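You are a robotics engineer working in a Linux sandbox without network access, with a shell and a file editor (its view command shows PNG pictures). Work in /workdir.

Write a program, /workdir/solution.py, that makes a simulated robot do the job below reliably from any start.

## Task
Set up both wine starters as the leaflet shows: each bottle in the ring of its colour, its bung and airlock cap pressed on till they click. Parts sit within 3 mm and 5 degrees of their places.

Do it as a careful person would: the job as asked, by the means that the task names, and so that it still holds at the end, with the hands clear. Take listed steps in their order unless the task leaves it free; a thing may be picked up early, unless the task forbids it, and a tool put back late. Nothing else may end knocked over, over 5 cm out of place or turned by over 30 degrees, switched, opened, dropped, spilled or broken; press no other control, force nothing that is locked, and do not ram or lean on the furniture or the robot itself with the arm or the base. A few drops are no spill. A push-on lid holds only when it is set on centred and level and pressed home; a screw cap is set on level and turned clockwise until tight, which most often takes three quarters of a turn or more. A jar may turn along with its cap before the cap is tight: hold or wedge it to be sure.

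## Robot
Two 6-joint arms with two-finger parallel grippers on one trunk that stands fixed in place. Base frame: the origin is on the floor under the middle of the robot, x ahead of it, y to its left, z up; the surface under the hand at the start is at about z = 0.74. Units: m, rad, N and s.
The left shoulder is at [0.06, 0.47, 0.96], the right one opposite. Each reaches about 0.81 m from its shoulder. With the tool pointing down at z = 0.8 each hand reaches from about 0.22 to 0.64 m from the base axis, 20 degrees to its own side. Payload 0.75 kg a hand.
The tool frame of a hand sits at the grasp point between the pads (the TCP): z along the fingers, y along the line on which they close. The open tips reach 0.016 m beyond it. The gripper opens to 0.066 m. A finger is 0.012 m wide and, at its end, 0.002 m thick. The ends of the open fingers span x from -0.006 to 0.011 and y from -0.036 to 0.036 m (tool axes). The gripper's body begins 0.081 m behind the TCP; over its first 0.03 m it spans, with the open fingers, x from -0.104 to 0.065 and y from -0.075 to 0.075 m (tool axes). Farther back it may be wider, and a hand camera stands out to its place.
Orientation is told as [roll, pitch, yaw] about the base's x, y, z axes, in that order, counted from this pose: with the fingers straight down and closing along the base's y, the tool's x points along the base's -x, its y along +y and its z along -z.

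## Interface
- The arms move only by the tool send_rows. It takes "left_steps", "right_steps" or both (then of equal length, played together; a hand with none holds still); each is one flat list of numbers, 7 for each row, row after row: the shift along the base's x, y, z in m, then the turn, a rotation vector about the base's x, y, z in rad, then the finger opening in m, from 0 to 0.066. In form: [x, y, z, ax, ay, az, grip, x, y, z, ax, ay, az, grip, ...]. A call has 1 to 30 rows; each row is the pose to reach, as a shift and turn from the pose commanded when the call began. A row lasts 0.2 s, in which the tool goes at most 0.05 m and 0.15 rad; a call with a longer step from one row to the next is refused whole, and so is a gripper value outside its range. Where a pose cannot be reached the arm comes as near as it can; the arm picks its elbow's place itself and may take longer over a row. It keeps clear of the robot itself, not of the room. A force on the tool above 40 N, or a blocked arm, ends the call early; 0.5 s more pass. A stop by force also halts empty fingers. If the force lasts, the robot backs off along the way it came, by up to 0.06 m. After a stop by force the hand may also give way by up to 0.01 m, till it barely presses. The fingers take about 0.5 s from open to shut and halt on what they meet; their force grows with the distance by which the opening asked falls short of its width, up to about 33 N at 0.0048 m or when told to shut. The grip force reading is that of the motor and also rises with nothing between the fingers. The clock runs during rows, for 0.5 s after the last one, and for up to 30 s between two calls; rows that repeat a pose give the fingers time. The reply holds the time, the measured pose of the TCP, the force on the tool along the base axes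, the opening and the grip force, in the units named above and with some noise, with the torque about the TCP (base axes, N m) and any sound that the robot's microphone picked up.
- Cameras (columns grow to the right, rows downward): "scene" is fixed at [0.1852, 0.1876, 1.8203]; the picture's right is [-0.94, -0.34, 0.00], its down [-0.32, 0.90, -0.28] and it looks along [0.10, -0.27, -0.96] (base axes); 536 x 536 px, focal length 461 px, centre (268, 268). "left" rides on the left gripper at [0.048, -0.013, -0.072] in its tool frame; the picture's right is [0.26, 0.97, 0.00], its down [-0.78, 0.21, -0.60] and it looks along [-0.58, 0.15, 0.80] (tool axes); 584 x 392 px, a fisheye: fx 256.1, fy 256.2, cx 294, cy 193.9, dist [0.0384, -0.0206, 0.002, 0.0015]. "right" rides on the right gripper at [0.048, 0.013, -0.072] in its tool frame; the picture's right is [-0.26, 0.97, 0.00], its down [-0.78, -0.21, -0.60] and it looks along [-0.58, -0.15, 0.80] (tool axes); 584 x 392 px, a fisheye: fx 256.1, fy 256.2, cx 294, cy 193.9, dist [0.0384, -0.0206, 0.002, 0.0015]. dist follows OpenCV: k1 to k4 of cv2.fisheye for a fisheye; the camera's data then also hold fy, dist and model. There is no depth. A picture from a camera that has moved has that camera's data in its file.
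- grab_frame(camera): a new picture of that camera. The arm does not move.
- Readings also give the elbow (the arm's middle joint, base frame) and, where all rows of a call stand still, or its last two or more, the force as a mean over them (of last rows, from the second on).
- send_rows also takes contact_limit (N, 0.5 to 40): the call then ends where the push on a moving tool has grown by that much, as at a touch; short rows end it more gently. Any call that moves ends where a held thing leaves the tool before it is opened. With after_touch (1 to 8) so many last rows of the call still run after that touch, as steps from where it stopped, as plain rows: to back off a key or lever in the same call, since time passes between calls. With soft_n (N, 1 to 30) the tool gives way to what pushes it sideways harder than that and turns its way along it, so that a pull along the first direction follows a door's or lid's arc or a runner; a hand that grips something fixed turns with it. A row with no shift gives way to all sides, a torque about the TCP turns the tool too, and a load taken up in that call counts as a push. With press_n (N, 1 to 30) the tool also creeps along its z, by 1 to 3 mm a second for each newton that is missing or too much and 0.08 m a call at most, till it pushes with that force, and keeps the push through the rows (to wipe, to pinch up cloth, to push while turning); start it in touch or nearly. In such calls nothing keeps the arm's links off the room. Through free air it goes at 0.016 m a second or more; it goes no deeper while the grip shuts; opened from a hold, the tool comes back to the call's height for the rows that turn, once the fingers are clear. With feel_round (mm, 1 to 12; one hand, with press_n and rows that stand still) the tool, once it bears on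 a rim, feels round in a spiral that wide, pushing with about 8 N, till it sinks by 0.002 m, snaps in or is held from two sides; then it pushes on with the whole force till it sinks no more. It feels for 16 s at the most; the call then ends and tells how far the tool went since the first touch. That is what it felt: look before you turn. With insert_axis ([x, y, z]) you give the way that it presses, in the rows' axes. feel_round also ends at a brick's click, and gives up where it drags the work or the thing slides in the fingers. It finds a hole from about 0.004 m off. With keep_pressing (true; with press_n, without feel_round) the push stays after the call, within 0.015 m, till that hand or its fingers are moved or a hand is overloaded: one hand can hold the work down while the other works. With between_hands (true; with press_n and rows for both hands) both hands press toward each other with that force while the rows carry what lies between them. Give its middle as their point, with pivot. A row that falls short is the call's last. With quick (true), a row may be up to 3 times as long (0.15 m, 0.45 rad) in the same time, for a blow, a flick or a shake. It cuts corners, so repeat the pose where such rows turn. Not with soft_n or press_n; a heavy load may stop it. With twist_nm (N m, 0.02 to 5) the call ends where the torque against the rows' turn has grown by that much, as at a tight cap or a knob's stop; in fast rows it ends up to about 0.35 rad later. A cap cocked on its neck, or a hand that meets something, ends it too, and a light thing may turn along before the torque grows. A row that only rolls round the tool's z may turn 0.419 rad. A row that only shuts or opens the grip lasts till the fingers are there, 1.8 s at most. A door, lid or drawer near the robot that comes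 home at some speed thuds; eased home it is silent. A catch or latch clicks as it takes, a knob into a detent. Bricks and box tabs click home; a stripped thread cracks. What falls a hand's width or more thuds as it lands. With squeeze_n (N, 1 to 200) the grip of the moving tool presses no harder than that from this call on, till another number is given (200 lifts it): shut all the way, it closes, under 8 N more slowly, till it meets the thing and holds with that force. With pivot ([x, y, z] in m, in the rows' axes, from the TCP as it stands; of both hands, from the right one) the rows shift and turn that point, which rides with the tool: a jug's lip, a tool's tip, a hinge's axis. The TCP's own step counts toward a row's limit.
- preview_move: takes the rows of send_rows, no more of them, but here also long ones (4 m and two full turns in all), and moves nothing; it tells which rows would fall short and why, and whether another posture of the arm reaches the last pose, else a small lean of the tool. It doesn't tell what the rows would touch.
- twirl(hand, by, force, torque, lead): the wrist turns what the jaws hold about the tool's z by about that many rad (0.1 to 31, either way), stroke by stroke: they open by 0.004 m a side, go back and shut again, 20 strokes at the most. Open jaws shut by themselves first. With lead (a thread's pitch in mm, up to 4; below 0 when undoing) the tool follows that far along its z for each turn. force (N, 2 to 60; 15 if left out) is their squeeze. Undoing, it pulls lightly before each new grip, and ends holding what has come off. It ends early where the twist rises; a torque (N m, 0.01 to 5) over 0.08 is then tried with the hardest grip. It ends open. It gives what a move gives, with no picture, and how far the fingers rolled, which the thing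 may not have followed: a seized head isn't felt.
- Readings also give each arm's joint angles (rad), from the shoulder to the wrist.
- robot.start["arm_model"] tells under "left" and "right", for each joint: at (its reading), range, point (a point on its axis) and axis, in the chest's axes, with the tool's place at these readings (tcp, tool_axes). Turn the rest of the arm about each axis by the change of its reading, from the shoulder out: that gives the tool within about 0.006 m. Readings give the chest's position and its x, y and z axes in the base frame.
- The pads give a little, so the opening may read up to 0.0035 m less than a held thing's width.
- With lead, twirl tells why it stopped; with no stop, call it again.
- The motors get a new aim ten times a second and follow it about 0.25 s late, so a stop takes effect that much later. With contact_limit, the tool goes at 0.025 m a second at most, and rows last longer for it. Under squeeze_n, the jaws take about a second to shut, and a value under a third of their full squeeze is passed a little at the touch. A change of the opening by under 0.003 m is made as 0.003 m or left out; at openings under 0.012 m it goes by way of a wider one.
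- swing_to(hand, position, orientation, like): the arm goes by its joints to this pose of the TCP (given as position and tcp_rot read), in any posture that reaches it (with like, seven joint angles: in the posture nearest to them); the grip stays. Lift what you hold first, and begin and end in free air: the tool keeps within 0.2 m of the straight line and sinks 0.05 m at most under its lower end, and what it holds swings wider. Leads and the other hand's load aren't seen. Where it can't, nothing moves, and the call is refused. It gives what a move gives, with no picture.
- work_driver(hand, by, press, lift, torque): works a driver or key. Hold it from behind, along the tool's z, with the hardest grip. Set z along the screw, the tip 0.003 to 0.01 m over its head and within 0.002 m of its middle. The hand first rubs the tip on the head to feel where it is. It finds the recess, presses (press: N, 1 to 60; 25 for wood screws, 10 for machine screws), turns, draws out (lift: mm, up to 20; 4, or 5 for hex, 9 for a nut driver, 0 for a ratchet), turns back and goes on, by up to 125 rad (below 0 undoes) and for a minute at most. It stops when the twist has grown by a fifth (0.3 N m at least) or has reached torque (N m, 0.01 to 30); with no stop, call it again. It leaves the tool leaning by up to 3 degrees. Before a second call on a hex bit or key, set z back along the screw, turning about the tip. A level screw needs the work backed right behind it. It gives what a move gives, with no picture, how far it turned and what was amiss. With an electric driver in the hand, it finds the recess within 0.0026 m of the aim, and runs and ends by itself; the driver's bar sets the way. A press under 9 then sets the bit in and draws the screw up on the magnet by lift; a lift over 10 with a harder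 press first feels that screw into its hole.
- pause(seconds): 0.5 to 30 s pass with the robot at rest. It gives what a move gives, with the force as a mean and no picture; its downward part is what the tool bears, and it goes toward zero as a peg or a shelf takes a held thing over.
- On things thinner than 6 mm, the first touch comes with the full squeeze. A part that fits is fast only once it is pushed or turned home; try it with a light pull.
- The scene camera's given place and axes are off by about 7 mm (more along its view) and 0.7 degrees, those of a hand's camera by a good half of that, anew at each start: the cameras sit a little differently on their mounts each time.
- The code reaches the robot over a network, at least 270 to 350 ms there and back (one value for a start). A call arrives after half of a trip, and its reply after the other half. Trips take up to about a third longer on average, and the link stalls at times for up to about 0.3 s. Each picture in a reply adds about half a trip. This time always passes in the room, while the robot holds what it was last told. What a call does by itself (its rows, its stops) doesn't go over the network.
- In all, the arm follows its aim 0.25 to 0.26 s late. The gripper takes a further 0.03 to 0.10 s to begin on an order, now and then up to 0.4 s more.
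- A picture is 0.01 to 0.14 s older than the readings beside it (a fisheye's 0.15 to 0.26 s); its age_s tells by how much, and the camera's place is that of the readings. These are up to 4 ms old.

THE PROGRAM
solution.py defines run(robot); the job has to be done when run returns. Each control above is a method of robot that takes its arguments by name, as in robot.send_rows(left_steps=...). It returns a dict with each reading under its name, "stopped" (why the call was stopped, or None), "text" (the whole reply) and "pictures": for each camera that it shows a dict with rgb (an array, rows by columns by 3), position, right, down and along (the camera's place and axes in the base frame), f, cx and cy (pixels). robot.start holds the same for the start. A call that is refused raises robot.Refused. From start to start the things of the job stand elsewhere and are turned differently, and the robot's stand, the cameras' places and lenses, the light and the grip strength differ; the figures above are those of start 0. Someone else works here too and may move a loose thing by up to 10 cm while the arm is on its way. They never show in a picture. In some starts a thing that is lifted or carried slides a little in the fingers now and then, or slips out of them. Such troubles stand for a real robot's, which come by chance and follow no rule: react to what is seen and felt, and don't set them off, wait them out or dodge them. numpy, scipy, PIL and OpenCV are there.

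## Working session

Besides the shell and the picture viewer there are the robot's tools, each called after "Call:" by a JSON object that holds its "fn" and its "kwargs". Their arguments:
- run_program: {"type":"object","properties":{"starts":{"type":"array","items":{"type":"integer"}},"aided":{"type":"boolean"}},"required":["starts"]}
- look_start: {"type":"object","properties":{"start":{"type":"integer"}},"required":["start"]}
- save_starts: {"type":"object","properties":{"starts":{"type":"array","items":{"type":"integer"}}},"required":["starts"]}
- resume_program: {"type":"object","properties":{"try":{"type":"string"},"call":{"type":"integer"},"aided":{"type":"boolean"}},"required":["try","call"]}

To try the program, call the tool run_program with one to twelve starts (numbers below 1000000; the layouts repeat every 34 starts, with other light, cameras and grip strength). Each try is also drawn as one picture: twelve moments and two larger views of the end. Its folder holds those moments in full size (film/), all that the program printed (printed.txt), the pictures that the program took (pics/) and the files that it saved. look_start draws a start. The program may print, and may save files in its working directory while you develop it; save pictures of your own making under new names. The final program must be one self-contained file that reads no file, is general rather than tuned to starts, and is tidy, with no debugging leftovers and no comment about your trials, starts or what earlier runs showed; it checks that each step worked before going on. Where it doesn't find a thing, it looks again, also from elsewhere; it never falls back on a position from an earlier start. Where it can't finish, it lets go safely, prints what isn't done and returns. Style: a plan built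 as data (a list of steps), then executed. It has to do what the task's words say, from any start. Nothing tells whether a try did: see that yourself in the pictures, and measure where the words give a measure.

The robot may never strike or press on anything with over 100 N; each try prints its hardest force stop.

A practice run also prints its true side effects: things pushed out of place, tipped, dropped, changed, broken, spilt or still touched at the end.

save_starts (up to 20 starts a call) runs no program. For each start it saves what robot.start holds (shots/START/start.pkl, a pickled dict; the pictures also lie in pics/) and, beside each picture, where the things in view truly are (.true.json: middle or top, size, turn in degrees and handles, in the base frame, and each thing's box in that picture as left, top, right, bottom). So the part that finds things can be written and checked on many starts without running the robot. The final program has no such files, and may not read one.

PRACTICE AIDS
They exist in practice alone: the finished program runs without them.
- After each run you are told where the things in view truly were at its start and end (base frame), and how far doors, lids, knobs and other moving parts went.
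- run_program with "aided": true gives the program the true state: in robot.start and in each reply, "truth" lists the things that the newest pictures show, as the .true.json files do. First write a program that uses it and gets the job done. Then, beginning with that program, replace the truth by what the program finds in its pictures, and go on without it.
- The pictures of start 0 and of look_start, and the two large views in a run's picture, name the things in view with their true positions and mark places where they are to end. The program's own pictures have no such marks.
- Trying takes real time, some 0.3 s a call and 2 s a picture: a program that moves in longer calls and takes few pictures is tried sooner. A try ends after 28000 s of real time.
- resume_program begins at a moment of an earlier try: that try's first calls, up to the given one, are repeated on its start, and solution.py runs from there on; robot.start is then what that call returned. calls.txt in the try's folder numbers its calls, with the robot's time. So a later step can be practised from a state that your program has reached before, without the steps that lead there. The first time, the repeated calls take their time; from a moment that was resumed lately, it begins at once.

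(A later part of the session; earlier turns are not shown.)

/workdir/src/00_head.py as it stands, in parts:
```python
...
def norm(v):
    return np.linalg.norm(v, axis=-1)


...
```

Call:
{"fn": "run_program", "kwargs": {"starts": [160,161,162,163,164,165,166,167,168,169,170,171]}}

```text
start 160: the program ran to its end; ended at 1304 s after 693 calls; force stops 0; side effects: none; picture: runs/053_start160/film.png
truly, at the start (base frame, m): bottle board middle [0.444, 0.017, 0.756], turned -92.0 degrees; plum starter bottle middle [0.411, 0.42, 0.819], turned -127.0 degrees; airlock middle [0.565, -0.121, 0.779], turned 96.0 degrees; airlock bell middle [0.378, -0.392, 0.755], turned -121.0 degrees; apple starter bottle middle [0.487, 0.215, 0.819], turned -155.0 degrees; airlock middle [0.395, -0.191, 0.779], turned 112.0 degrees; airlock bell middle [0.313, -0.063, 0.755], turned 135.0 degrees; bored bung middle [0.348, 0.258, 0.754], turned 0.0 degrees; airlock cap middle [0.272, -0.142, 0.746], turned -175.0 degrees; bored bung middle [0.311, 0.068, 0.754], turned 100.0 degrees; airlock cap middle [0.318, -0.295, 0.746], turned -114.0 degrees; drilled block middle [0.485, -0.275, 0.754], turned -90.0 degrees; starters leaflet middle [0.738, -0.081, 0.873], turned -99.0 degrees
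truly, at the end (base frame, m): bottle board middle [0.444, 0.017, 0.756], turned -92.0 degrees; plum starter bottle middle [0.451, 0.087, 0.833], turned -157.0 degrees; airlock middle [0.451, 0.087, 0.94], turned 77.0 degrees; airlock bell middle [0.445, -0.053, 0.951], turned 154.0 degrees; apple starter bottle middle [0.445, -0.053, 0.833], turned 155.0 degrees; airlock middle [0.445, -0.054, 0.94], turned 10.0 degrees; airlock bell middle [0.451, 0.087, 0.951], turned -175.0 degrees; bored bung middle [0.451, 0.087, 0.91], turned 75.0 degrees; airlock cap middle [0.451, 0.087, 0.976], turned -123.0 degrees; bored bung middle [0.445, -0.054, 0.91], turned 150.0 degrees; airlock cap middle [0.445, -0.054, 0.976], turned 155.0 degrees
Trouble with the bung at the purple ring: the bung is not where it was
Both wine starters are set up.

start 161: the program ran to its end; ended at 1234 s after 658 calls; force stops 0; side effects: none; picture: runs/053_start161/film.png
truly, at the start (base frame, m): bottle board middle [0.417, 0.188, 0.756], turned -168.0 degrees; plum starter bottle middle [0.281, 0.509, 0.819], turned -58.0 degrees; airlock middle [0.51, -0.106, 0.779], turned -159.0 degrees; airlock bell middle [0.442, -0.049, 0.755], turned -107.0 degrees; apple starter bottle middle [0.278, 0.016, 0.819], turned 168.0 degrees; airlock middle [0.426, -0.189, 0.779], turned 116.0 degrees; airlock bell middle [0.5, -0.216, 0.755], turned 126.0 degrees; bored bung middle [0.314, 0.337, 0.754], turned -126.0 degrees; airlock cap middle [0.348, -0.071, 0.746], turned -95.0 degrees; bored bung middle [0.214, 0.4, 0.754], turned 170.0 degrees; airlock cap middle [0.592, -0.092, 0.746], turned -87.0 degrees; drilled block middle [0.608, 0.007, 0.754], turned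 -45.0 degrees; starters leaflet middle [0.581, 0.407, 0.873], turned -42.0 degrees
truly, at the end (base frame, m): bottle board middle [0.417, 0.188, 0.756], turned -168.0 degrees; plum starter bottle middle [0.486, 0.196, 0.833], turned 133.0 degrees; airlock middle [0.486, 0.197, 0.94], turned 152.0 degrees; airlock bell middle [0.484, 0.197, 0.951], turned -103.0 degrees; apple starter bottle middle [0.35, 0.169, 0.833], turned 177.0 degrees; airlock middle [0.351, 0.169, 0.941], turned 65.0 degrees; airlock bell middle [0.35, 0.169, 0.952], turned 96.0 degrees; bored bung middle [0.35, 0.169, 0.911], turned -37.0 degrees; airlock cap middle [0.486, 0.197, 0.976], turned -95.0 degrees; bored bung middle [0.486, 0.196, 0.911], turned -99.0 degrees; airlock cap middle [0.352, 0.168, 0.977], turned -77.0 degrees; starters leaflet middle [0.581, 0.407, 0.873], turned -42.0 degrees
Both wine starters are set up.

start 162: the program ran to its end; ended at 1221 s after 683 calls; force stops 0; side effects: none; picture: runs/053_start162/film.png
truly, at the start (base frame, m): bottle board middle [0.425, -0.056, 0.756], turned -91.0 degrees; plum starter bottle middle [0.534, 0.203, 0.819], turned 158.0 degrees; airlock middle [0.371, -0.371, 0.779], turned -146.0 degrees; airlock bell middle [0.341, 0.113, 0.755], turned -10.0 degrees; apple starter bottle middle [0.439, 0.196, 0.819], turned -179.0 degrees; airlock middle [0.589, -0.029, 0.779], turned -40.0 degrees; airlock bell middle [0.257, -0.238, 0.755], turned -28.0 degrees; bored bung middle [0.239, 0.091, 0.754], turned 140.0 degrees; airlock cap middle [0.536, -0.143, 0.746], turned -78.0 degrees; bored bung middle [0.236, 0.326, 0.754], turned -91.0 degrees; airlock cap middle [0.593, -0.328,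 0.746], turned 131.0 degrees; drilled block middle [0.485, -0.275, 0.754], turned -90.0 degrees
truly, at the end (base frame, m): bottle board middle [0.425, -0.055, 0.756], turned -91.0 degrees; plum starter bottle middle [0.432, 0.014, 0.833], turned 138.0 degrees; airlock middle [0.428, -0.125, 0.94], turned 125.0 degrees; airlock bell middle [0.431, 0.013, 0.951], turned 30.0 degrees; apple starter bottle middle [0.428, -0.125, 0.833], turned 81.0 degrees; airlock middle [0.432, 0.013, 0.94], turned -40.0 degrees; airlock bell middle [0.427, -0.125, 0.951], turned -128.0 degrees; bored bung middle [0.428, -0.125, 0.911], turned 49.0 degrees; airlock cap middle [0.432, 0.013, 0.977], turned -87.0 degrees; bored bung middle [0.432, 0.014, 0.911], turned 10.0 degrees; airlock cap middle [0.428, -0.124, 0.976], turned -168.0 degrees
Trouble with the cap at the purple ring: the cap is not where it was
Both wine starters are set up.

start 163: the program ran to its end; ended at 1300 s after 675 calls; force stops 0; side effects: none; picture: runs/053_start163/film.png
truly, at the start (base frame, m): bottle board middle [0.456, -0.017, 0.756], turned -167.0 degrees; plum starter bottle middle [0.423, 0.276, 0.819], turned 104.0 degrees; airlock middle [0.396, -0.145, 0.779], turned 7.0 degrees; airlock bell middle [0.263, 0.092, 0.755], turned -44.0 degrees; apple starter bottle middle [0.259, 0.268, 0.819], turned -11.0 degrees; airlock middle [0.415, -0.409, 0.779], turned -33.0 degrees; airlock bell middle [0.297, -0.268, 0.755], turned 47.0 degrees; bored bung middle [0.616, 0.307, 0.754], turned -110.0 degrees; airlock cap middle [0.259, -0.387, 0.746], turned 146.0 degrees; bored bung middle [0.48, 0.156, 0.754], turned -131.0 degrees; airlock cap middle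 [0.388, -0.26, 0.746], turned -32.0 degrees; drilled block middle [0.485, -0.325, 0.754], turned -90.0 degrees
truly, at the end (base frame, m): bottle board middle [0.456, -0.018, 0.756], turned -168.0 degrees; plum starter bottle middle [0.525, -0.006, 0.833], turned 124.0 degrees; airlock middle [0.525, -0.006, 0.94], turned -85.0 degrees; airlock bell middle [0.524, -0.007, 0.951], turned 76.0 degrees; apple starter bottle middle [0.389, -0.038, 0.833], turned -80.0 degrees; airlock middle [0.389, -0.039, 0.94], turned -59.0 degrees; airlock bell middle [0.39, -0.039, 0.951], turned -52.0 degrees; bored bung middle [0.525, -0.006, 0.91], turned -86.0 degrees; airlock cap middle [0.389, -0.039, 0.977], turned 87.0 degrees; bored bung middle [0.389, -0.038, 0.911], turned -80.0 degrees; airlock cap middle [0.525, -0.006, 0.976], turned 69.0 degrees; drilled block middle [0.485, -0.325, 0.754], turned -90.0 degrees
Trouble with the cap at the yellow ring: the cap is not where it was
Both wine starters are set up.

start 164: the program ran to its end; ended at 1118 s after 609 calls; force stops 0; side effects: none; picture: runs/053_start164/film.png
truly, at the start (base frame, m): bottle board middle [0.364, 0.011, 0.756], turned 109.0 degrees; plum starter bottle middle [0.478, 0.347, 0.819], turned 55.0 degrees; airlock middle [0.53, -0.064, 0.779], turned -142.0 degrees; airlock bell middle [0.393, -0.366, 0.755], turned -57.0 degrees; apple starter bottle middle [0.578, 0.199, 0.819], turned -58.0 degrees; airlock middle [0.395, -0.198, 0.779], turned -94.0 degrees; airlock bell middle [0.326, -0.212, 0.755], turned 56.0 degrees; bored bung middle [0.443, 0.237, 0.754], turned 90.0 degrees; airlock cap middle [0.497, -0.41, 0.746], turned -33.0 degrees;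 bored bung middle [0.544, 0.106, 0.754], turned 173.0 degrees; airlock cap middle [0.238, -0.255, 0.746], turned -21.0 degrees; drilled block middle [0.485, -0.275, 0.754], turned -90.0 degrees; mould end middle [0.395, 0.99, 0.766], turned -94.0 degrees; notched locking bar middle [0.54, 0.985, 0.754], turned -87.0 degrees
truly, at the end (base frame, m): bottle board middle [0.365, 0.011, 0.756], turned 109.0 degrees; plum starter bottle middle [0.384, -0.058, 0.833], turned 25.0 degrees; airlock middle [0.339, 0.076, 0.94], turned -130.0 degrees; airlock bell middle [0.385, -0.055, 0.951], turned -139.0 degrees; apple starter bottle middle [0.339, 0.076, 0.833], turned -78.0 degrees; airlock middle [0.384, -0.058, 0.94], turned 179.0 degrees; airlock bell middle [0.339, 0.076, 0.951], turned -55.0 degrees; bored bung middle [0.339, 0.076, 0.91], turned 161.0 degrees; airlock cap middle [0.384, -0.058, 0.976], turned -93.0 degrees; bored bung middle [0.384, -0.058, 0.91], turned 123.0 degrees; airlock cap middle [0.339, 0.076, 0.976], turned -102.0 degrees
Both wine starters are set up.

start 165: the program ran to its end; ended at 1232 s after 642 calls; force stops 0; side effects: none; picture: runs/053_start165/film.png
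truly, at the start (base frame, m): bottle board middle [0.357, -0.074, 0.756], turned -91.0 degrees; plum starter bottle middle [0.49, -0.002, 0.819], turned -12.0 degrees; airlock middle [0.556, -0.322, 0.779], turned 13.0 degrees; airlock bell middle [0.251, -0.285, 0.755], turned 107.0 degrees; apple starter bottle middle [0.407, 0.27, 0.819], turned -142.0 degrees; airlock middle [0.328, -0.325, 0.779], turned -179.0 degrees; airlock bell middle [0.524, -0.091, 0.755], turned -152.0 degrees; bored bung middle [0.22, 0.044, 0.754], turned -172.0 degrees; airlock cap middle [0.492, -0.195, 0.746], turned 68.0 degrees; bored bung middle [0.295, 0.145, 0.754], turned -151.0 degrees; airlock cap middle [0.333, -0.471, 0.746], turned -176.0 degrees; drilled block middle [0.435, -0.325, 0.754], turned -90.0 degrees; starters leaflet middle [0.705, -0.171, 0.873], turned -87.0 degrees
truly, at the end (base frame, m): bottle board middle [0.357, -0.074, 0.756], turned -91.0 degrees; plum starter bottle middle [0.361, -0.005, 0.833], turned -20.0 degrees; airlock middle [0.361, -0.005, 0.94], turned 83.0 degrees; airlock bell middle [0.36, -0.145, 0.951], turned 28.0 degrees; apple starter bottle middle [0.36, -0.145, 0.833], turned 69.0 degrees; airlock middle [0.359, -0.145, 0.94], turned 81.0 degrees; airlock bell middle [0.361, -0.005, 0.951], turned -165.0 degrees; bored bung middle [0.36, -0.145, 0.911], turned -81.0 degrees; airlock cap middle [0.361, -0.005, 0.976], turned 28.0 degrees; bored bung middle [0.361, -0.005, 0.91], turned -28.0 degrees; airlock cap middle [0.36, -0.145, 0.976], turned -36.0 degrees; drilled block middle [0.435, -0.325, 0.754], turned -90.0 degrees
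Both wine starters are set up.

start 166: the program ran to its end; ended at 1138 s after 605 calls; force stops 0; side effects: none; picture: runs/053_start166/film.png
truly, at the start (base frame, m): bottle board middle [0.315, -0.075, 0.756], turned 1.0 degrees; plum starter bottle middle [0.366, 0.333, 0.819], turned 17.0 degrees; airlock middle [0.277, -0.181, 0.779], turned 84.0 degrees; airlock bell middle [0.298, -0.346, 0.755], turned 92.0 degrees; apple starter bottle middle [0.231, 0.214, 0.819], turned 12.0 degrees; airlock middle [0.365, -0.251, 0.779], turned 148.0 degrees; airlock bell middle [0.503, -0.131, 0.755], turned -37.0 degrees; bored bung middle [0.323, 0.032, 0.754], turned 22.0 degrees; airlock cap middle [0.225, -0.26, 0.746], turned -120.0 degrees; bored bung middle [0.366, 0.169, 0.754], turned -103.0 degrees; airlock cap middle [0.356, -0.399, 0.746], turned 178.0 degrees; drilled block middle [0.435, -0.275, 0.754], turned -90.0 degrees; starters leaflet middle [0.683, 0.031, 0.873], turned -86.0 degrees
truly, at the end (base frame, m): bottle board middle [0.315, -0.075, 0.756], turned 1.0 degrees; plum starter bottle middle [0.246, -0.072, 0.833], turned -33.0 degrees; airlock middle [0.385, -0.07, 0.94], turned -26.0 degrees; airlock bell middle [0.246, -0.072, 0.951], turned 32.0 degrees; apple starter bottle middle [0.384, -0.07, 0.833], turned 63.0 degrees; airlock middle [0.246, -0.072, 0.94], turned 66.0 degrees; airlock bell middle [0.385, -0.069, 0.951], turned -97.0 degrees; bored bung middle [0.246, -0.072, 0.911], turned 52.0 degrees; airlock cap middle [0.385, -0.07, 0.976], turned 150.0 degrees; bored bung middle [0.384, -0.07, 0.91], turned 120.0 degrees; airlock cap middle [0.246, -0.072, 0.976], turned 118.0 degrees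; drilled block middle [0.435, -0.275, 0.754], turned -90.0 degrees
Both wine starters are set up.

start 167: the program ran to its end; ended at 1175 s after 652 calls; force stops 0; side effects: none; picture: runs/053_start167/film.png
truly, at the start (base frame, m): bottle board middle [0.384, -0.026, 0.756], turned -88.0 degrees; plum starter bottle middle [0.524, 0.154, 0.819], turned 54.0 degrees; airlock middle [0.304, -0.312, 0.779], turned 152.0 degrees; airlock bell middle [0.236, 0.176, 0.755], turned 127.0 degrees; apple starter bottle middle [0.219, 0.382, 0.819], turned -114.0 degrees; airlock middle [0.281, -0.097, 0.779], turned -113.0 degrees; airlock bell middle [0.53, -0.057, 0.755], turned 31.0 degrees; bored bung middle [0.446, 0.247, 0.754], turned 96.0 degrees; airlock cap middle [0.499, -0.407, 0.746], turned 4.0 degrees; bored bung middle [0.34, 0.152, 0.754], turned -78.0 degrees; airlock cap middle [0.327, -0.389, 0.746], turned -78.0 degrees; drilled block middle [0.435, -0.275, 0.754], turned -90.0 degrees; starters leaflet middle [0.711, 0.015, 0.873], turned -92.0 degrees
truly, at the end (base frame, m): bottle board middle [0.385, -0.026, 0.756], turned -88.0 degrees; plum starter bottle middle [0.386, 0.043, 0.833], turned 34.0 degrees; airlock middle [0.392, -0.097, 0.94], turned -78.0 degrees; airlock bell middle [0.388, 0.044, 0.951], turned -113.0 degrees; apple starter bottle middle [0.392, -0.097, 0.833], turned -35.0 degrees; airlock middle [0.387, 0.043, 0.94], turned -71.0 degrees; airlock bell middle [0.391, -0.098, 0.951], turned -10.0 degrees; bored bung middle [0.387, 0.043, 0.911], turned -161.0 degrees; airlock cap middle [0.392, -0.097, 0.976], turned -66.0 degrees; bored bung middle [0.392, -0.097, 0.911], turned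 -27.0 degrees; airlock cap middle [0.387, 0.043, 0.976], turned -129.0 degrees; drilled block middle [0.435, -0.275, 0.754], turned -90.0 degrees
Both wine starters are set up.

start 168: the program ran to its end; ended at 1244 s after 676 calls; force stops 0; side effects: none; picture: runs/053_start168/film.png
truly, at the start (base frame, m): bottle board middle [0.425, -0.105, 0.756], turned -90.0 degrees; plum starter bottle middle [0.587, 0.18, 0.819], turned -128.0 degrees; airlock middle [0.535, -0.01, 0.779], turned 63.0 degrees; airlock bell middle [0.56, -0.439, 0.755], turned 125.0 degrees; apple starter bottle middle [0.455, 0.171, 0.819], turned -72.0 degrees; airlock middle [0.607, -0.122, 0.779], turned 94.0 degrees; airlock bell middle [0.241, -0.195, 0.755], turned 18.0 degrees; bored bung middle [0.503, 0.072, 0.754], turned -70.0 degrees; airlock cap middle [0.308, -0.055, 0.746], turned 62.0 degrees; bored bung middle [0.307, 0.252, 0.754], turned -6.0 degrees; airlock cap middle [0.602, -0.256, 0.746], turned -67.0 degrees; drilled block middle [0.485, -0.375, 0.754], turned -90.0 degrees
truly, at the end (base frame, m): bottle board middle [0.426, -0.105, 0.756], turned -90.0 degrees; plum starter bottle middle [0.43, -0.036, 0.833], turned -148.0 degrees; airlock middle [0.43, -0.036, 0.94], turned 103.0 degrees; airlock bell middle [0.429, -0.174, 0.951], turned 66.0 degrees; apple starter bottle middle [0.429, -0.175, 0.833], turned -85.0 degrees; airlock middle [0.43, -0.175, 0.94], turned 106.0 degrees; airlock bell middle [0.431, -0.036, 0.951], turned -71.0 degrees; bored bung middle [0.429, -0.175, 0.91], turned -39.0 degrees; airlock cap middle [0.43, -0.036, 0.976], turned 152.0 degrees; bored bung middle [0.43, -0.036, 0.91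], turned 103.0 degrees; airlock cap middle [0.43, -0.175, 0.976], turned -87.0 degrees; drilled block middle [0.485, -0.375, 0.754], turned -90.0 degrees
Both wine starters are set up.

start 169: the program ran to its end; ended at 1153 s after 631 calls; force stops 0; side effects: none; picture: runs/053_start169/film.png
truly, at the start (base frame, m): bottle board middle [0.447, -0.037, 0.756], turned -86.0 degrees; plum starter bottle middle [0.312, 0.329, 0.819], turned 117.0 degrees; airlock middle [0.563, -0.055, 0.779], turned -78.0 degrees; airlock bell middle [0.239, -0.07, 0.755], turned -151.0 degrees; apple starter bottle middle [0.31, 0.097, 0.819], turned -10.0 degrees; airlock middle [0.389, -0.248, 0.779], turned -129.0 degrees; airlock bell middle [0.573, -0.326, 0.755], turned 65.0 degrees; bored bung middle [0.501, 0.299, 0.754], turned 88.0 degrees; airlock cap middle [0.293, -0.134, 0.746], turned -69.0 degrees; bored bung middle [0.23, 0.144, 0.754], turned -112.0 degrees; airlock cap middle [0.346, -0.334, 0.746], turned 13.0 degrees; drilled block middle [0.485, -0.325, 0.754], turned -90.0 degrees; starters leaflet middle [0.713, -0.091, 0.873], turned -92.0 degrees
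truly, at the end (base frame, m): bottle board middle [0.447, -0.037, 0.756], turned -86.0 degrees; plum starter bottle middle [0.446, 0.035, 0.833], turned 147.0 degrees; airlock middle [0.457, -0.107, 0.94], turned -124.0 degrees; airlock bell middle [0.446, 0.035, 0.951], turned -72.0 degrees; apple starter bottle middle [0.457, -0.107, 0.833], turned -40.0 degrees; airlock middle [0.446, 0.035, 0.94], turned 150.0 degrees; airlock bell middle [0.456, -0.106, 0.951], turned 6.0 degrees; bored bung middle [0.446, 0.035, 0.91], turned 165.0 degrees; airlock cap middle [0.446, 0.035, 0.976], turned -29.0 degrees; bored bung middle [0.457, -0.107, 0.911], turned 14.0 degrees; airlock cap middle [0.457, -0.107, 0.976], turned -77.0 degrees; drilled block middle [0.485, -0.325, 0.754], turned -90.0 degrees
Both wine starters are set up.

start 170: the program ran to its end; ended at 1156 s after 618 calls; force stops 0; side effects: none; picture: runs/053_start170/film.png
truly, at the start (base frame, m): bottle board middle [0.399, -0.058, 0.756], turned 28.0 degrees; plum starter bottle middle [0.45, 0.349, 0.819], turned 39.0 degrees; airlock middle [0.286, -0.235, 0.779], turned -111.0 degrees; airlock bell middle [0.464, 0.117, 0.755], turned 177.0 degrees; apple starter bottle middle [0.409, 0.231, 0.819], turned -175.0 degrees; airlock middle [0.464, -0.456, 0.758], turned 16.0 degrees; airlock bell middle [0.345, -0.317, 0.755], turned -178.0 degrees; bored bung middle [0.233, 0.11, 0.754], turned 120.0 degrees; airlock cap middle [0.269, -0.4, 0.746], turned -110.0 degrees; bored bung middle [0.606, 0.183, 0.754], turned 100.0 degrees; airlock cap middle [0.625, -0.126, 0.746], turned 101.0 degrees; drilled block middle [0.45, -0.309, 0.754], turned -76.0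 degrees
truly, at the end (base frame, m): bottle board middle [0.4, -0.058, 0.756], turned 28.0 degrees; plum starter bottle middle [0.336, -0.089, 0.833], turned -1.0 degrees; airlock middle [0.459, -0.02, 0.94], turned 158.0 degrees; airlock bell middle [0.458, -0.02, 0.951], turned 120.0 degrees; apple starter bottle middle [0.459, -0.021, 0.833], turned 174.0 degrees; airlock middle [0.336, -0.089, 0.94], turned 105.0 degrees; airlock bell middle [0.337, -0.09, 0.951], turned -59.0 degrees; bored bung middle [0.336, -0.089, 0.911], turned -120.0 degrees; airlock cap middle [0.336, -0.089, 0.976], turned 31.0 degrees; bored bung middle [0.459, -0.02, 0.911], turned 97.0 degrees; airlock cap middle [0.459, -0.02, 0.976], turned 141.0 degrees; drilled block middle [0.45, -0.309, 0.754], turned -76.0 degrees
Both wine starters are set up.

start 171: the program ran to its end; ended at 1165 s after 638 calls; force stops 0; side effects: none; picture: runs/053_start171/film.png
truly, at the start (base frame, m): bottle board middle [0.515, -0.031, 0.756], turned -110.0 degrees; plum starter bottle middle [0.42, 0.267, 0.819], turned -11.0 degrees; airlock middle [0.402, -0.28, 0.779], turned 32.0 degrees; airlock bell middle [0.286, -0.017, 0.755], turned 49.0 degrees; apple starter bottle middle [0.498, 0.403, 0.819], turned 25.0 degrees; airlock middle [0.238, -0.406, 0.779], turned 42.0 degrees; airlock bell middle [0.267, -0.077, 0.755], turned 79.0 degrees; bored bung middle [0.435, 0.169, 0.754], turned -88.0 degrees; airlock cap middle [0.253, -0.144, 0.746], turned 91.0 degrees; bored bung middle [0.328, 0.206, 0.754], turned 88.0 degrees; airlock cap middle [0.633, -0.305, 0.746], turned 149.0 degrees; drilled block middle [0.485, -0.275, 0.754], turned -90.0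 degrees
truly, at the end (base frame, m): bottle board middle [0.516, -0.031, 0.756], turned -110.0 degrees; plum starter bottle middle [0.544, 0.033, 0.833], turned 9.0 degrees; airlock middle [0.545, 0.032, 0.94], turned 109.0 degrees; airlock bell middle [0.545, 0.032, 0.951], turned 149.0 degrees; apple starter bottle middle [0.496, -0.098, 0.833], turned 96.0 degrees; airlock middle [0.497, -0.098, 0.94], turned -58.0 degrees; airlock bell middle [0.497, -0.098, 0.951], turned -1.0 degrees; bored bung middle [0.496, -0.098, 0.911], turned -18.0 degrees; airlock cap middle [0.545, 0.032, 0.977], turned 152.0 degrees; bored bung middle [0.544, 0.033, 0.911], turned -143.0 degrees; airlock cap middle [0.497, -0.098, 0.976], turned -151.0 degrees
Both wine starters are set up.
```

```bash
cd /workdir && cmp solution.py <(cat src/*.py) && echo same; ls runs/053_start164 runs/053_start164/film; ls runs/053_start164/pics | tail -8; cat runs/053_start164/printed.txt; tail -5 runs/053_start164/calls.txt | cut -c1-250; cat tr.sh
```

```text
same
runs/053_start164:
calls.txt
film
film.png
pics
printed.txt
solution.py

runs/053_start164/film:
00_0s.png
01_37s.png
02_75s.png
03_139s.png
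04_191s.png
05_266s.png
06_373s.png
07_518s.png
08_679s.png
09_842s.png
10_986s.png
11_1118s.png
644_right.json
644_right.png
645_left.json
645_left.png
664_right.json
664_right.png
665_left.json
665_left.png
Both wine starters are set up.
605 1106.9 s pause
606 1107.2 s grab_frame
607 1107.8 s grab_frame
608 1112.5 s send_rows
609 1118.0 s send_rows
#!/bin/sh
# digest of a run's traces
for f in /workdir/runs/$1*/trace.txt; do echo "== $f"; grep "TROUBLE\|DROPPED\|RELAY\|STAND\|stand_up\|WAY True\|accept\|REFUSED\|hold False\|!!\|end;${2:+\|$2}" $f | grep -v "'snap'}" | cut -c1-${W:-170}; done
```

View /workdir/runs/053_start164/film.png

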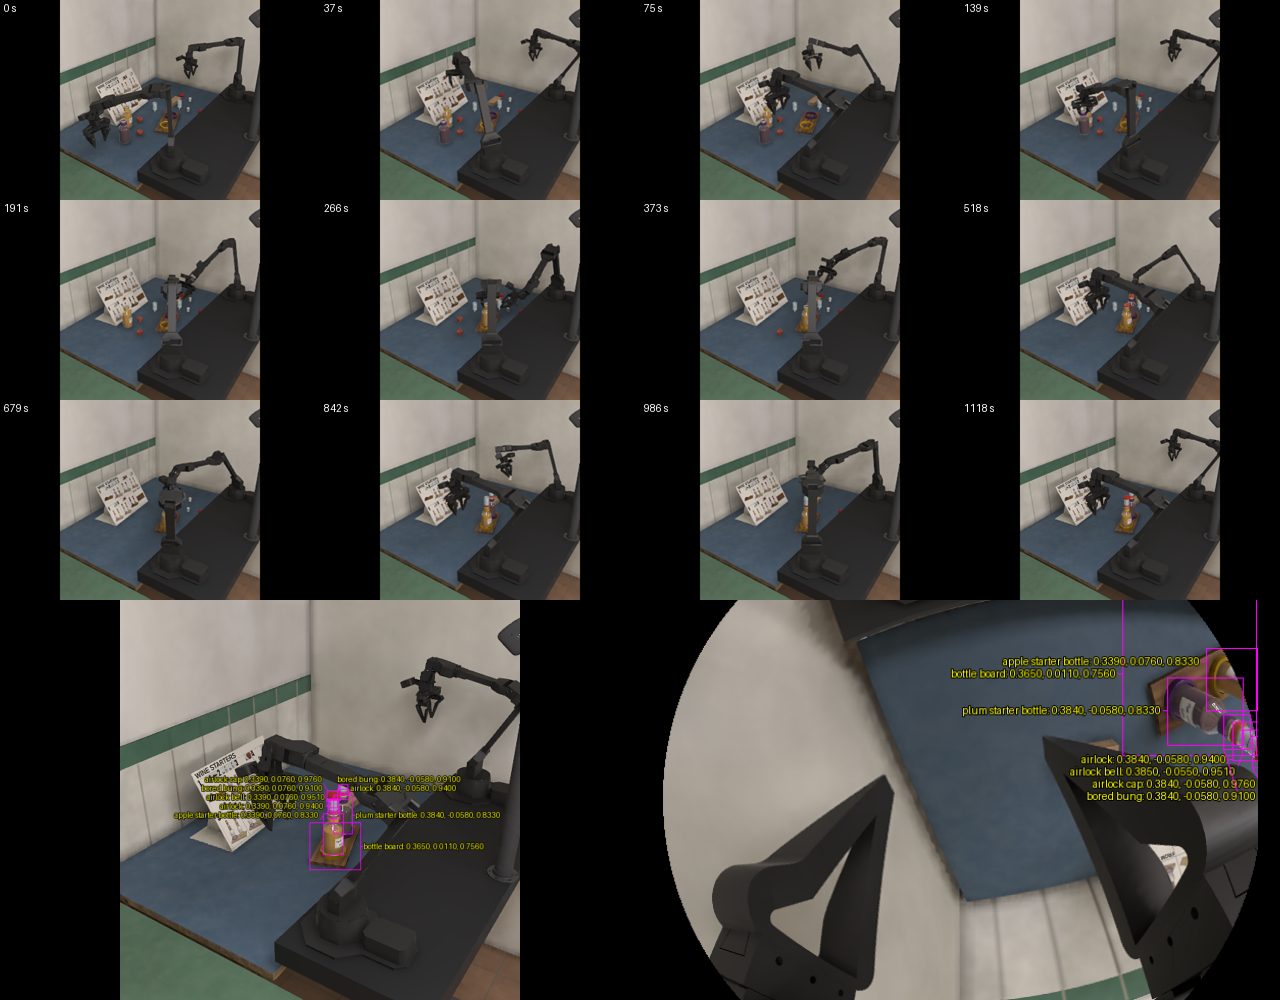

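```bash
cd /workdir && cat > dev/measure053.py <<'EOF'
import numpy as np
# start: board (x, y, turn), then plum and apple stacks as bottle, bung, airlock, bell, cap (mm)
D = {
160: ((444,17,-92), [(451,87),(451,87),(451,87),(451,87),(451,87)], [(445,-53),(445,-54),(445,-54),(445,-53),(445,-54)]),
161: ((417,188,-168), [(486,196),(486,196),(486,197),(484,197),(486,197)], [(350,169),(350,169),(351,169),(350,169),(352,168)]),
162: ((425,-55,-91), [(432,14),(432,14),(432,13),(431,13),(432,13)], [(428,-125),(428,-125),(428,-125),(427,-125),(428,-124)]),
163: ((456,-18,-168), [(525,-6),(525,-6),(525,-6),(524,-7),(525,-6)], [(389,-38),(389,-38),(389,-39),(390,-39),(389,-39)]),
164: ((365,11,109), [(384,-58),(384,-58),(384,-58),(385,-55),(384,-58)], [(339,76)]*5),
165: ((357,-74,-91), [(361,-5)]*5, [(360,-145),(360,-145),(359,-145),(360,-145),(360,-145)]),
166: ((315,-75,1), [(246,-72)]*5, [(384,-70),(384,-70),(385,-70),(385,-69),(385,-70)]),
167: ((385,-26,-88), [(386,43),(387,43),(387,43),(388,44),(387,43)], [(392,-97),(392,-97),(392,-97),(391,-98),(392,-97)]),
168: ((426,-105,-90), [(430,-36),(430,-36),(430,-36),(431,-36),(430,-36)], [(429,-175),(429,-175),(430,-175),(429,-174),(430,-175)]),
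169: ((447,-37,-86), [(446,35)]*5, [(457,-107),(457,-107),(457,-107),(456,-106),(457,-107)]),
170: ((400,-58,28), [(336,-89),(336,-89),(336,-89),(337,-90),(336,-89)], [(459,-21),(459,-20),(459,-20),(458,-20),(459,-20)]),
171: ((516,-31,-110), [(544,33),(544,33),(545,32),(545,32),(545,32)], [(496,-98),(496,-98),(497,-98),(497,-98),(497,-98)]),
}
loc = {}
for s, ((x, y, a), *stacks) in D.items():
    c, n = np.cos(np.radians(a)), np.sin(np.radians(a))
    loc[s] = [np.array([[c, n], [-n, c]]) @ (np.array(st[0]) - (x, y)) for st in stacks]
side = np.median([l[1] for v in loc.values() for l in v]); print('ring offset across the board (median)', side.round(1))
for s, (_, *stacks) in D.items():
    ring = [np.hypot(*(l - (sg * 70, side))) for l, sg in zip(loc[s], (-1, 1))]
    st = np.array(stacks, float)
    under = np.linalg.norm(st[:, 1:] - st[:, [0, 1, 2, 2]], axis=-1).max(0)
    axis = np.linalg.norm(st[:, 1:] - st[:, :1], axis=-1).max()
    print(s, 'bottle-ring', np.round(ring, 1), 'bung/airlock/bell/cap vs seat', under.round(1), 'worst vs bottle', axis.round(1))
EOF
python3 dev/measure053.py; for s in 160 162 163; do grep -c . runs/053_start$s/calls.txt; done; grep -il "thud" runs/053_start*/calls.txt
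```

```text
ring offset across the board (median) 4.2
160 bottle-ring [0.4 0.8] bung/airlock/bell/cap vs seat [1. 0. 1. 0.] worst vs bottle 1.0
161 bottle-ring [2.5 0.7] bung/airlock/bell/cap vs seat [0.  1.  2.  1.4] worst vs bottle 2.2
162 bottle-ring [1.8 0.1] bung/airlock/bell/cap vs seat [0. 1. 1. 1.] worst vs bottle 1.4
163 bottle-ring [1.6 1.5] bung/airlock/bell/cap vs seat [0.  1.  1.4 0. ] worst vs bottle 1.4
164 bottle-ring [1.5 0.8] bung/airlock/bell/cap vs seat [0.  0.  3.2 0. ] worst vs bottle 3.2
165 bottle-ring [1.7 0.9] bung/airlock/bell/cap vs seat [0. 1. 1. 1.] worst vs bottle 1.0
166 bottle-ring [1.1 1. ] bung/airlock/bell/cap vs seat [0. 1. 1. 0.] worst vs bottle 1.4
167 bottle-ring [1.3 1.2] bung/airlock/bell/cap vs seat [1.  0.  1.4 0. ] worst vs bottle 2.2
168 bottle-ring [1.  1.2] bung/airlock/bell/cap vs seat [0.  1.  1.4 0. ] worst vs bottle 1.0
169 bottle-ring [1.9 1. ] bung/airlock/bell/cap vs seat [0.  0.  1.4 0. ] worst vs bottle 1.4
170 bottle-ring [1.9 0.9] bung/airlock/bell/cap vs seat [1.  0.  1.4 0. ] worst vs bottle 1.4
171 bottle-ring [0.4 0.2] bung/airlock/bell/cap vs seat [0.  1.4 0.  0. ] worst vs bottle 1.4
693
683
675
```

View /workdir/runs/053_start160/film.png

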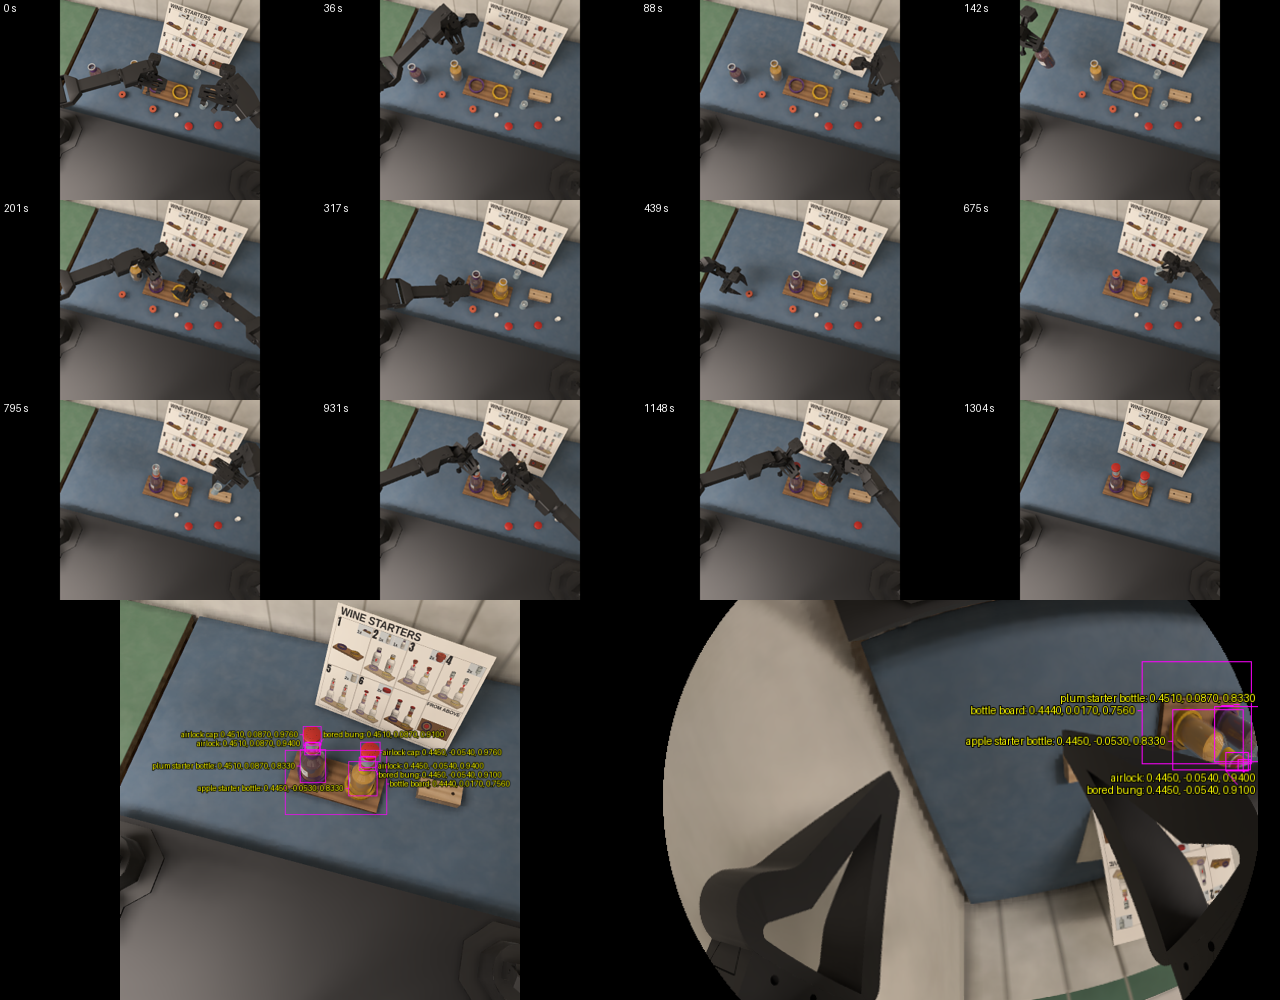

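View /workdir/runs/053_start162/film.png

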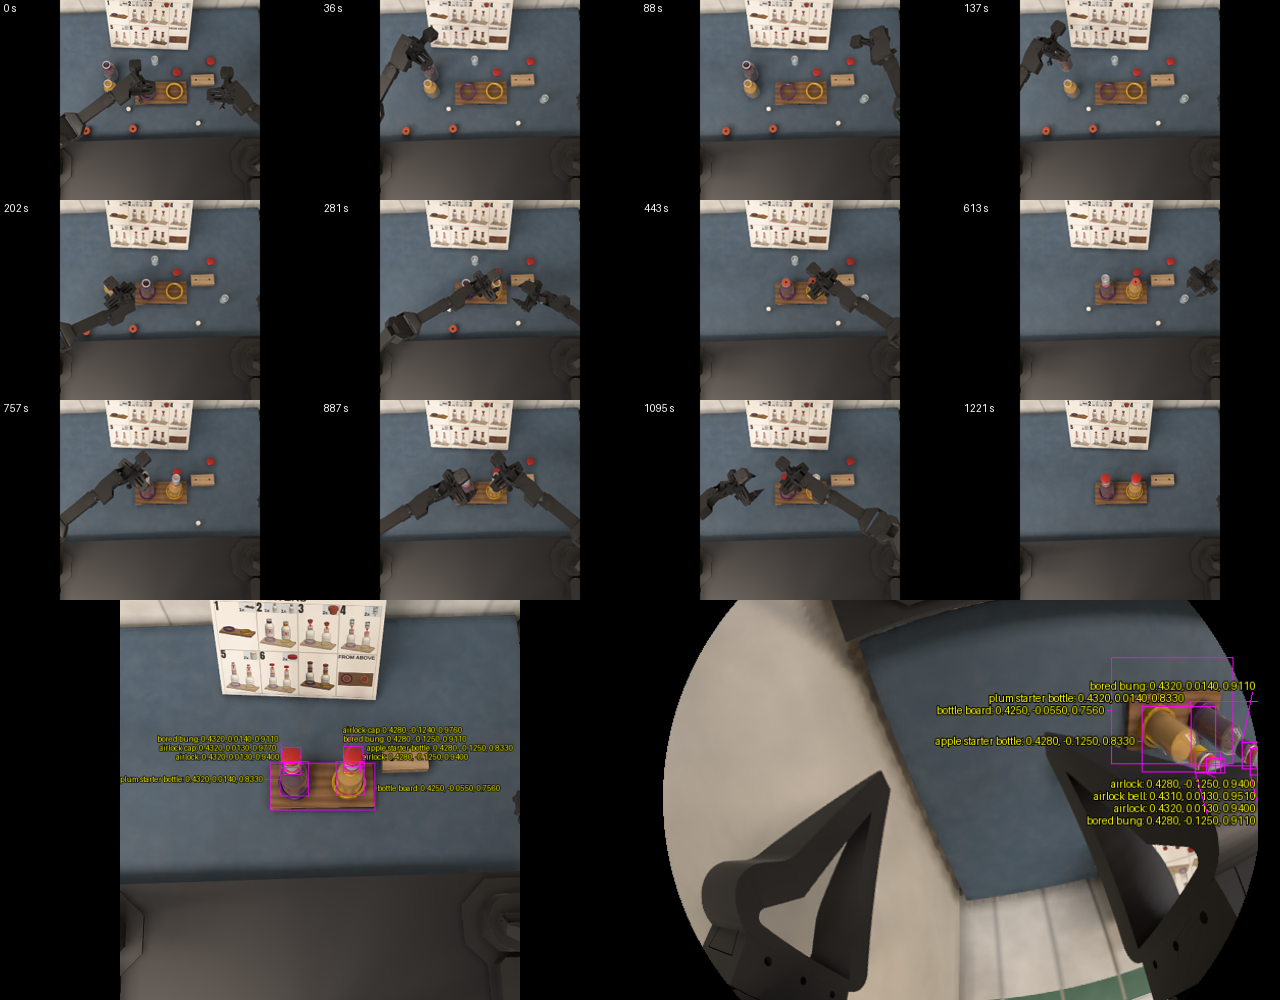

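View /workdir/runs/053_start163/film.png

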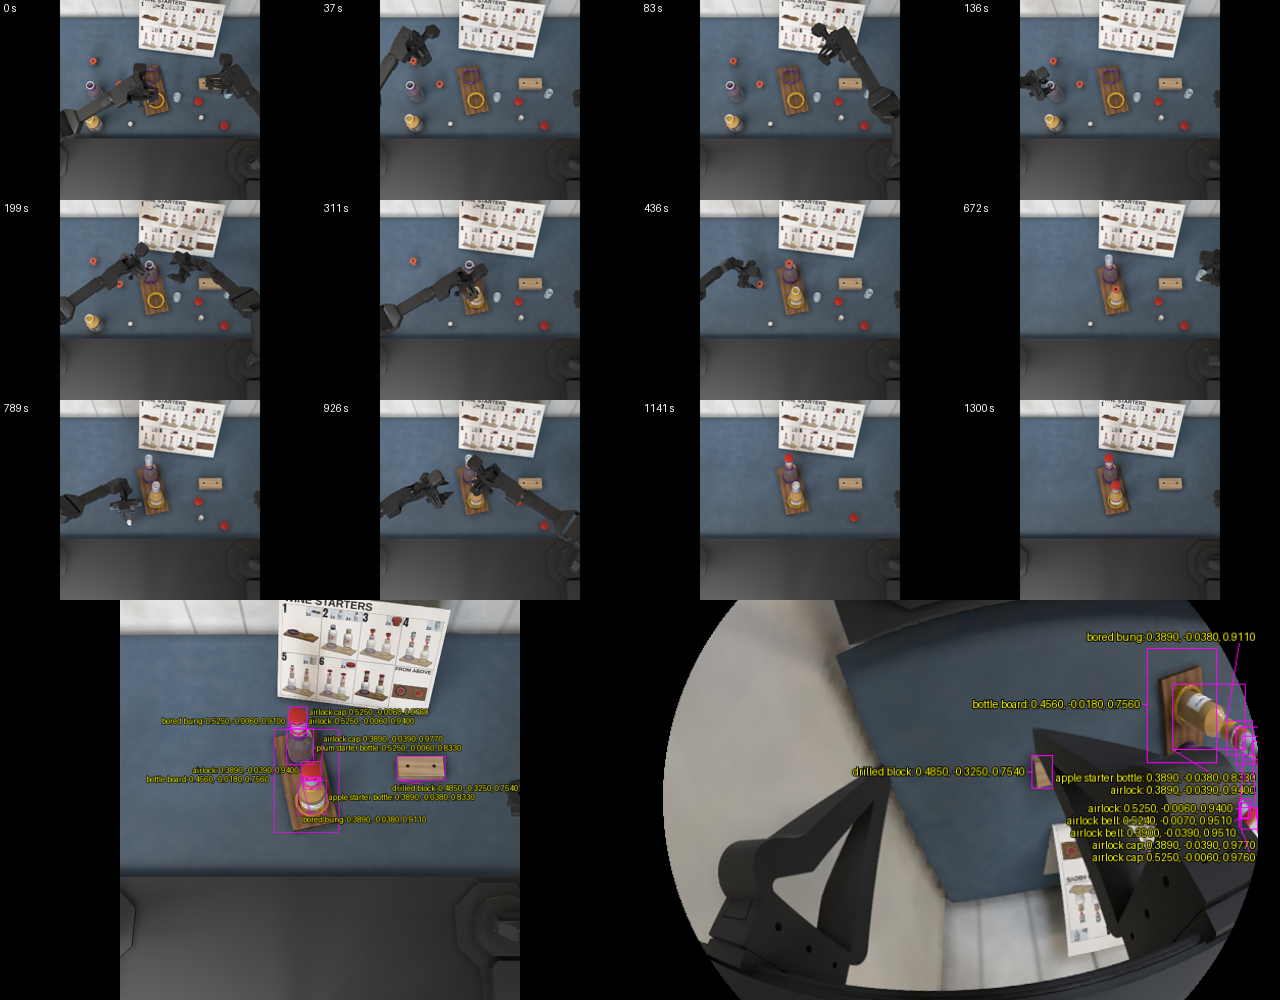

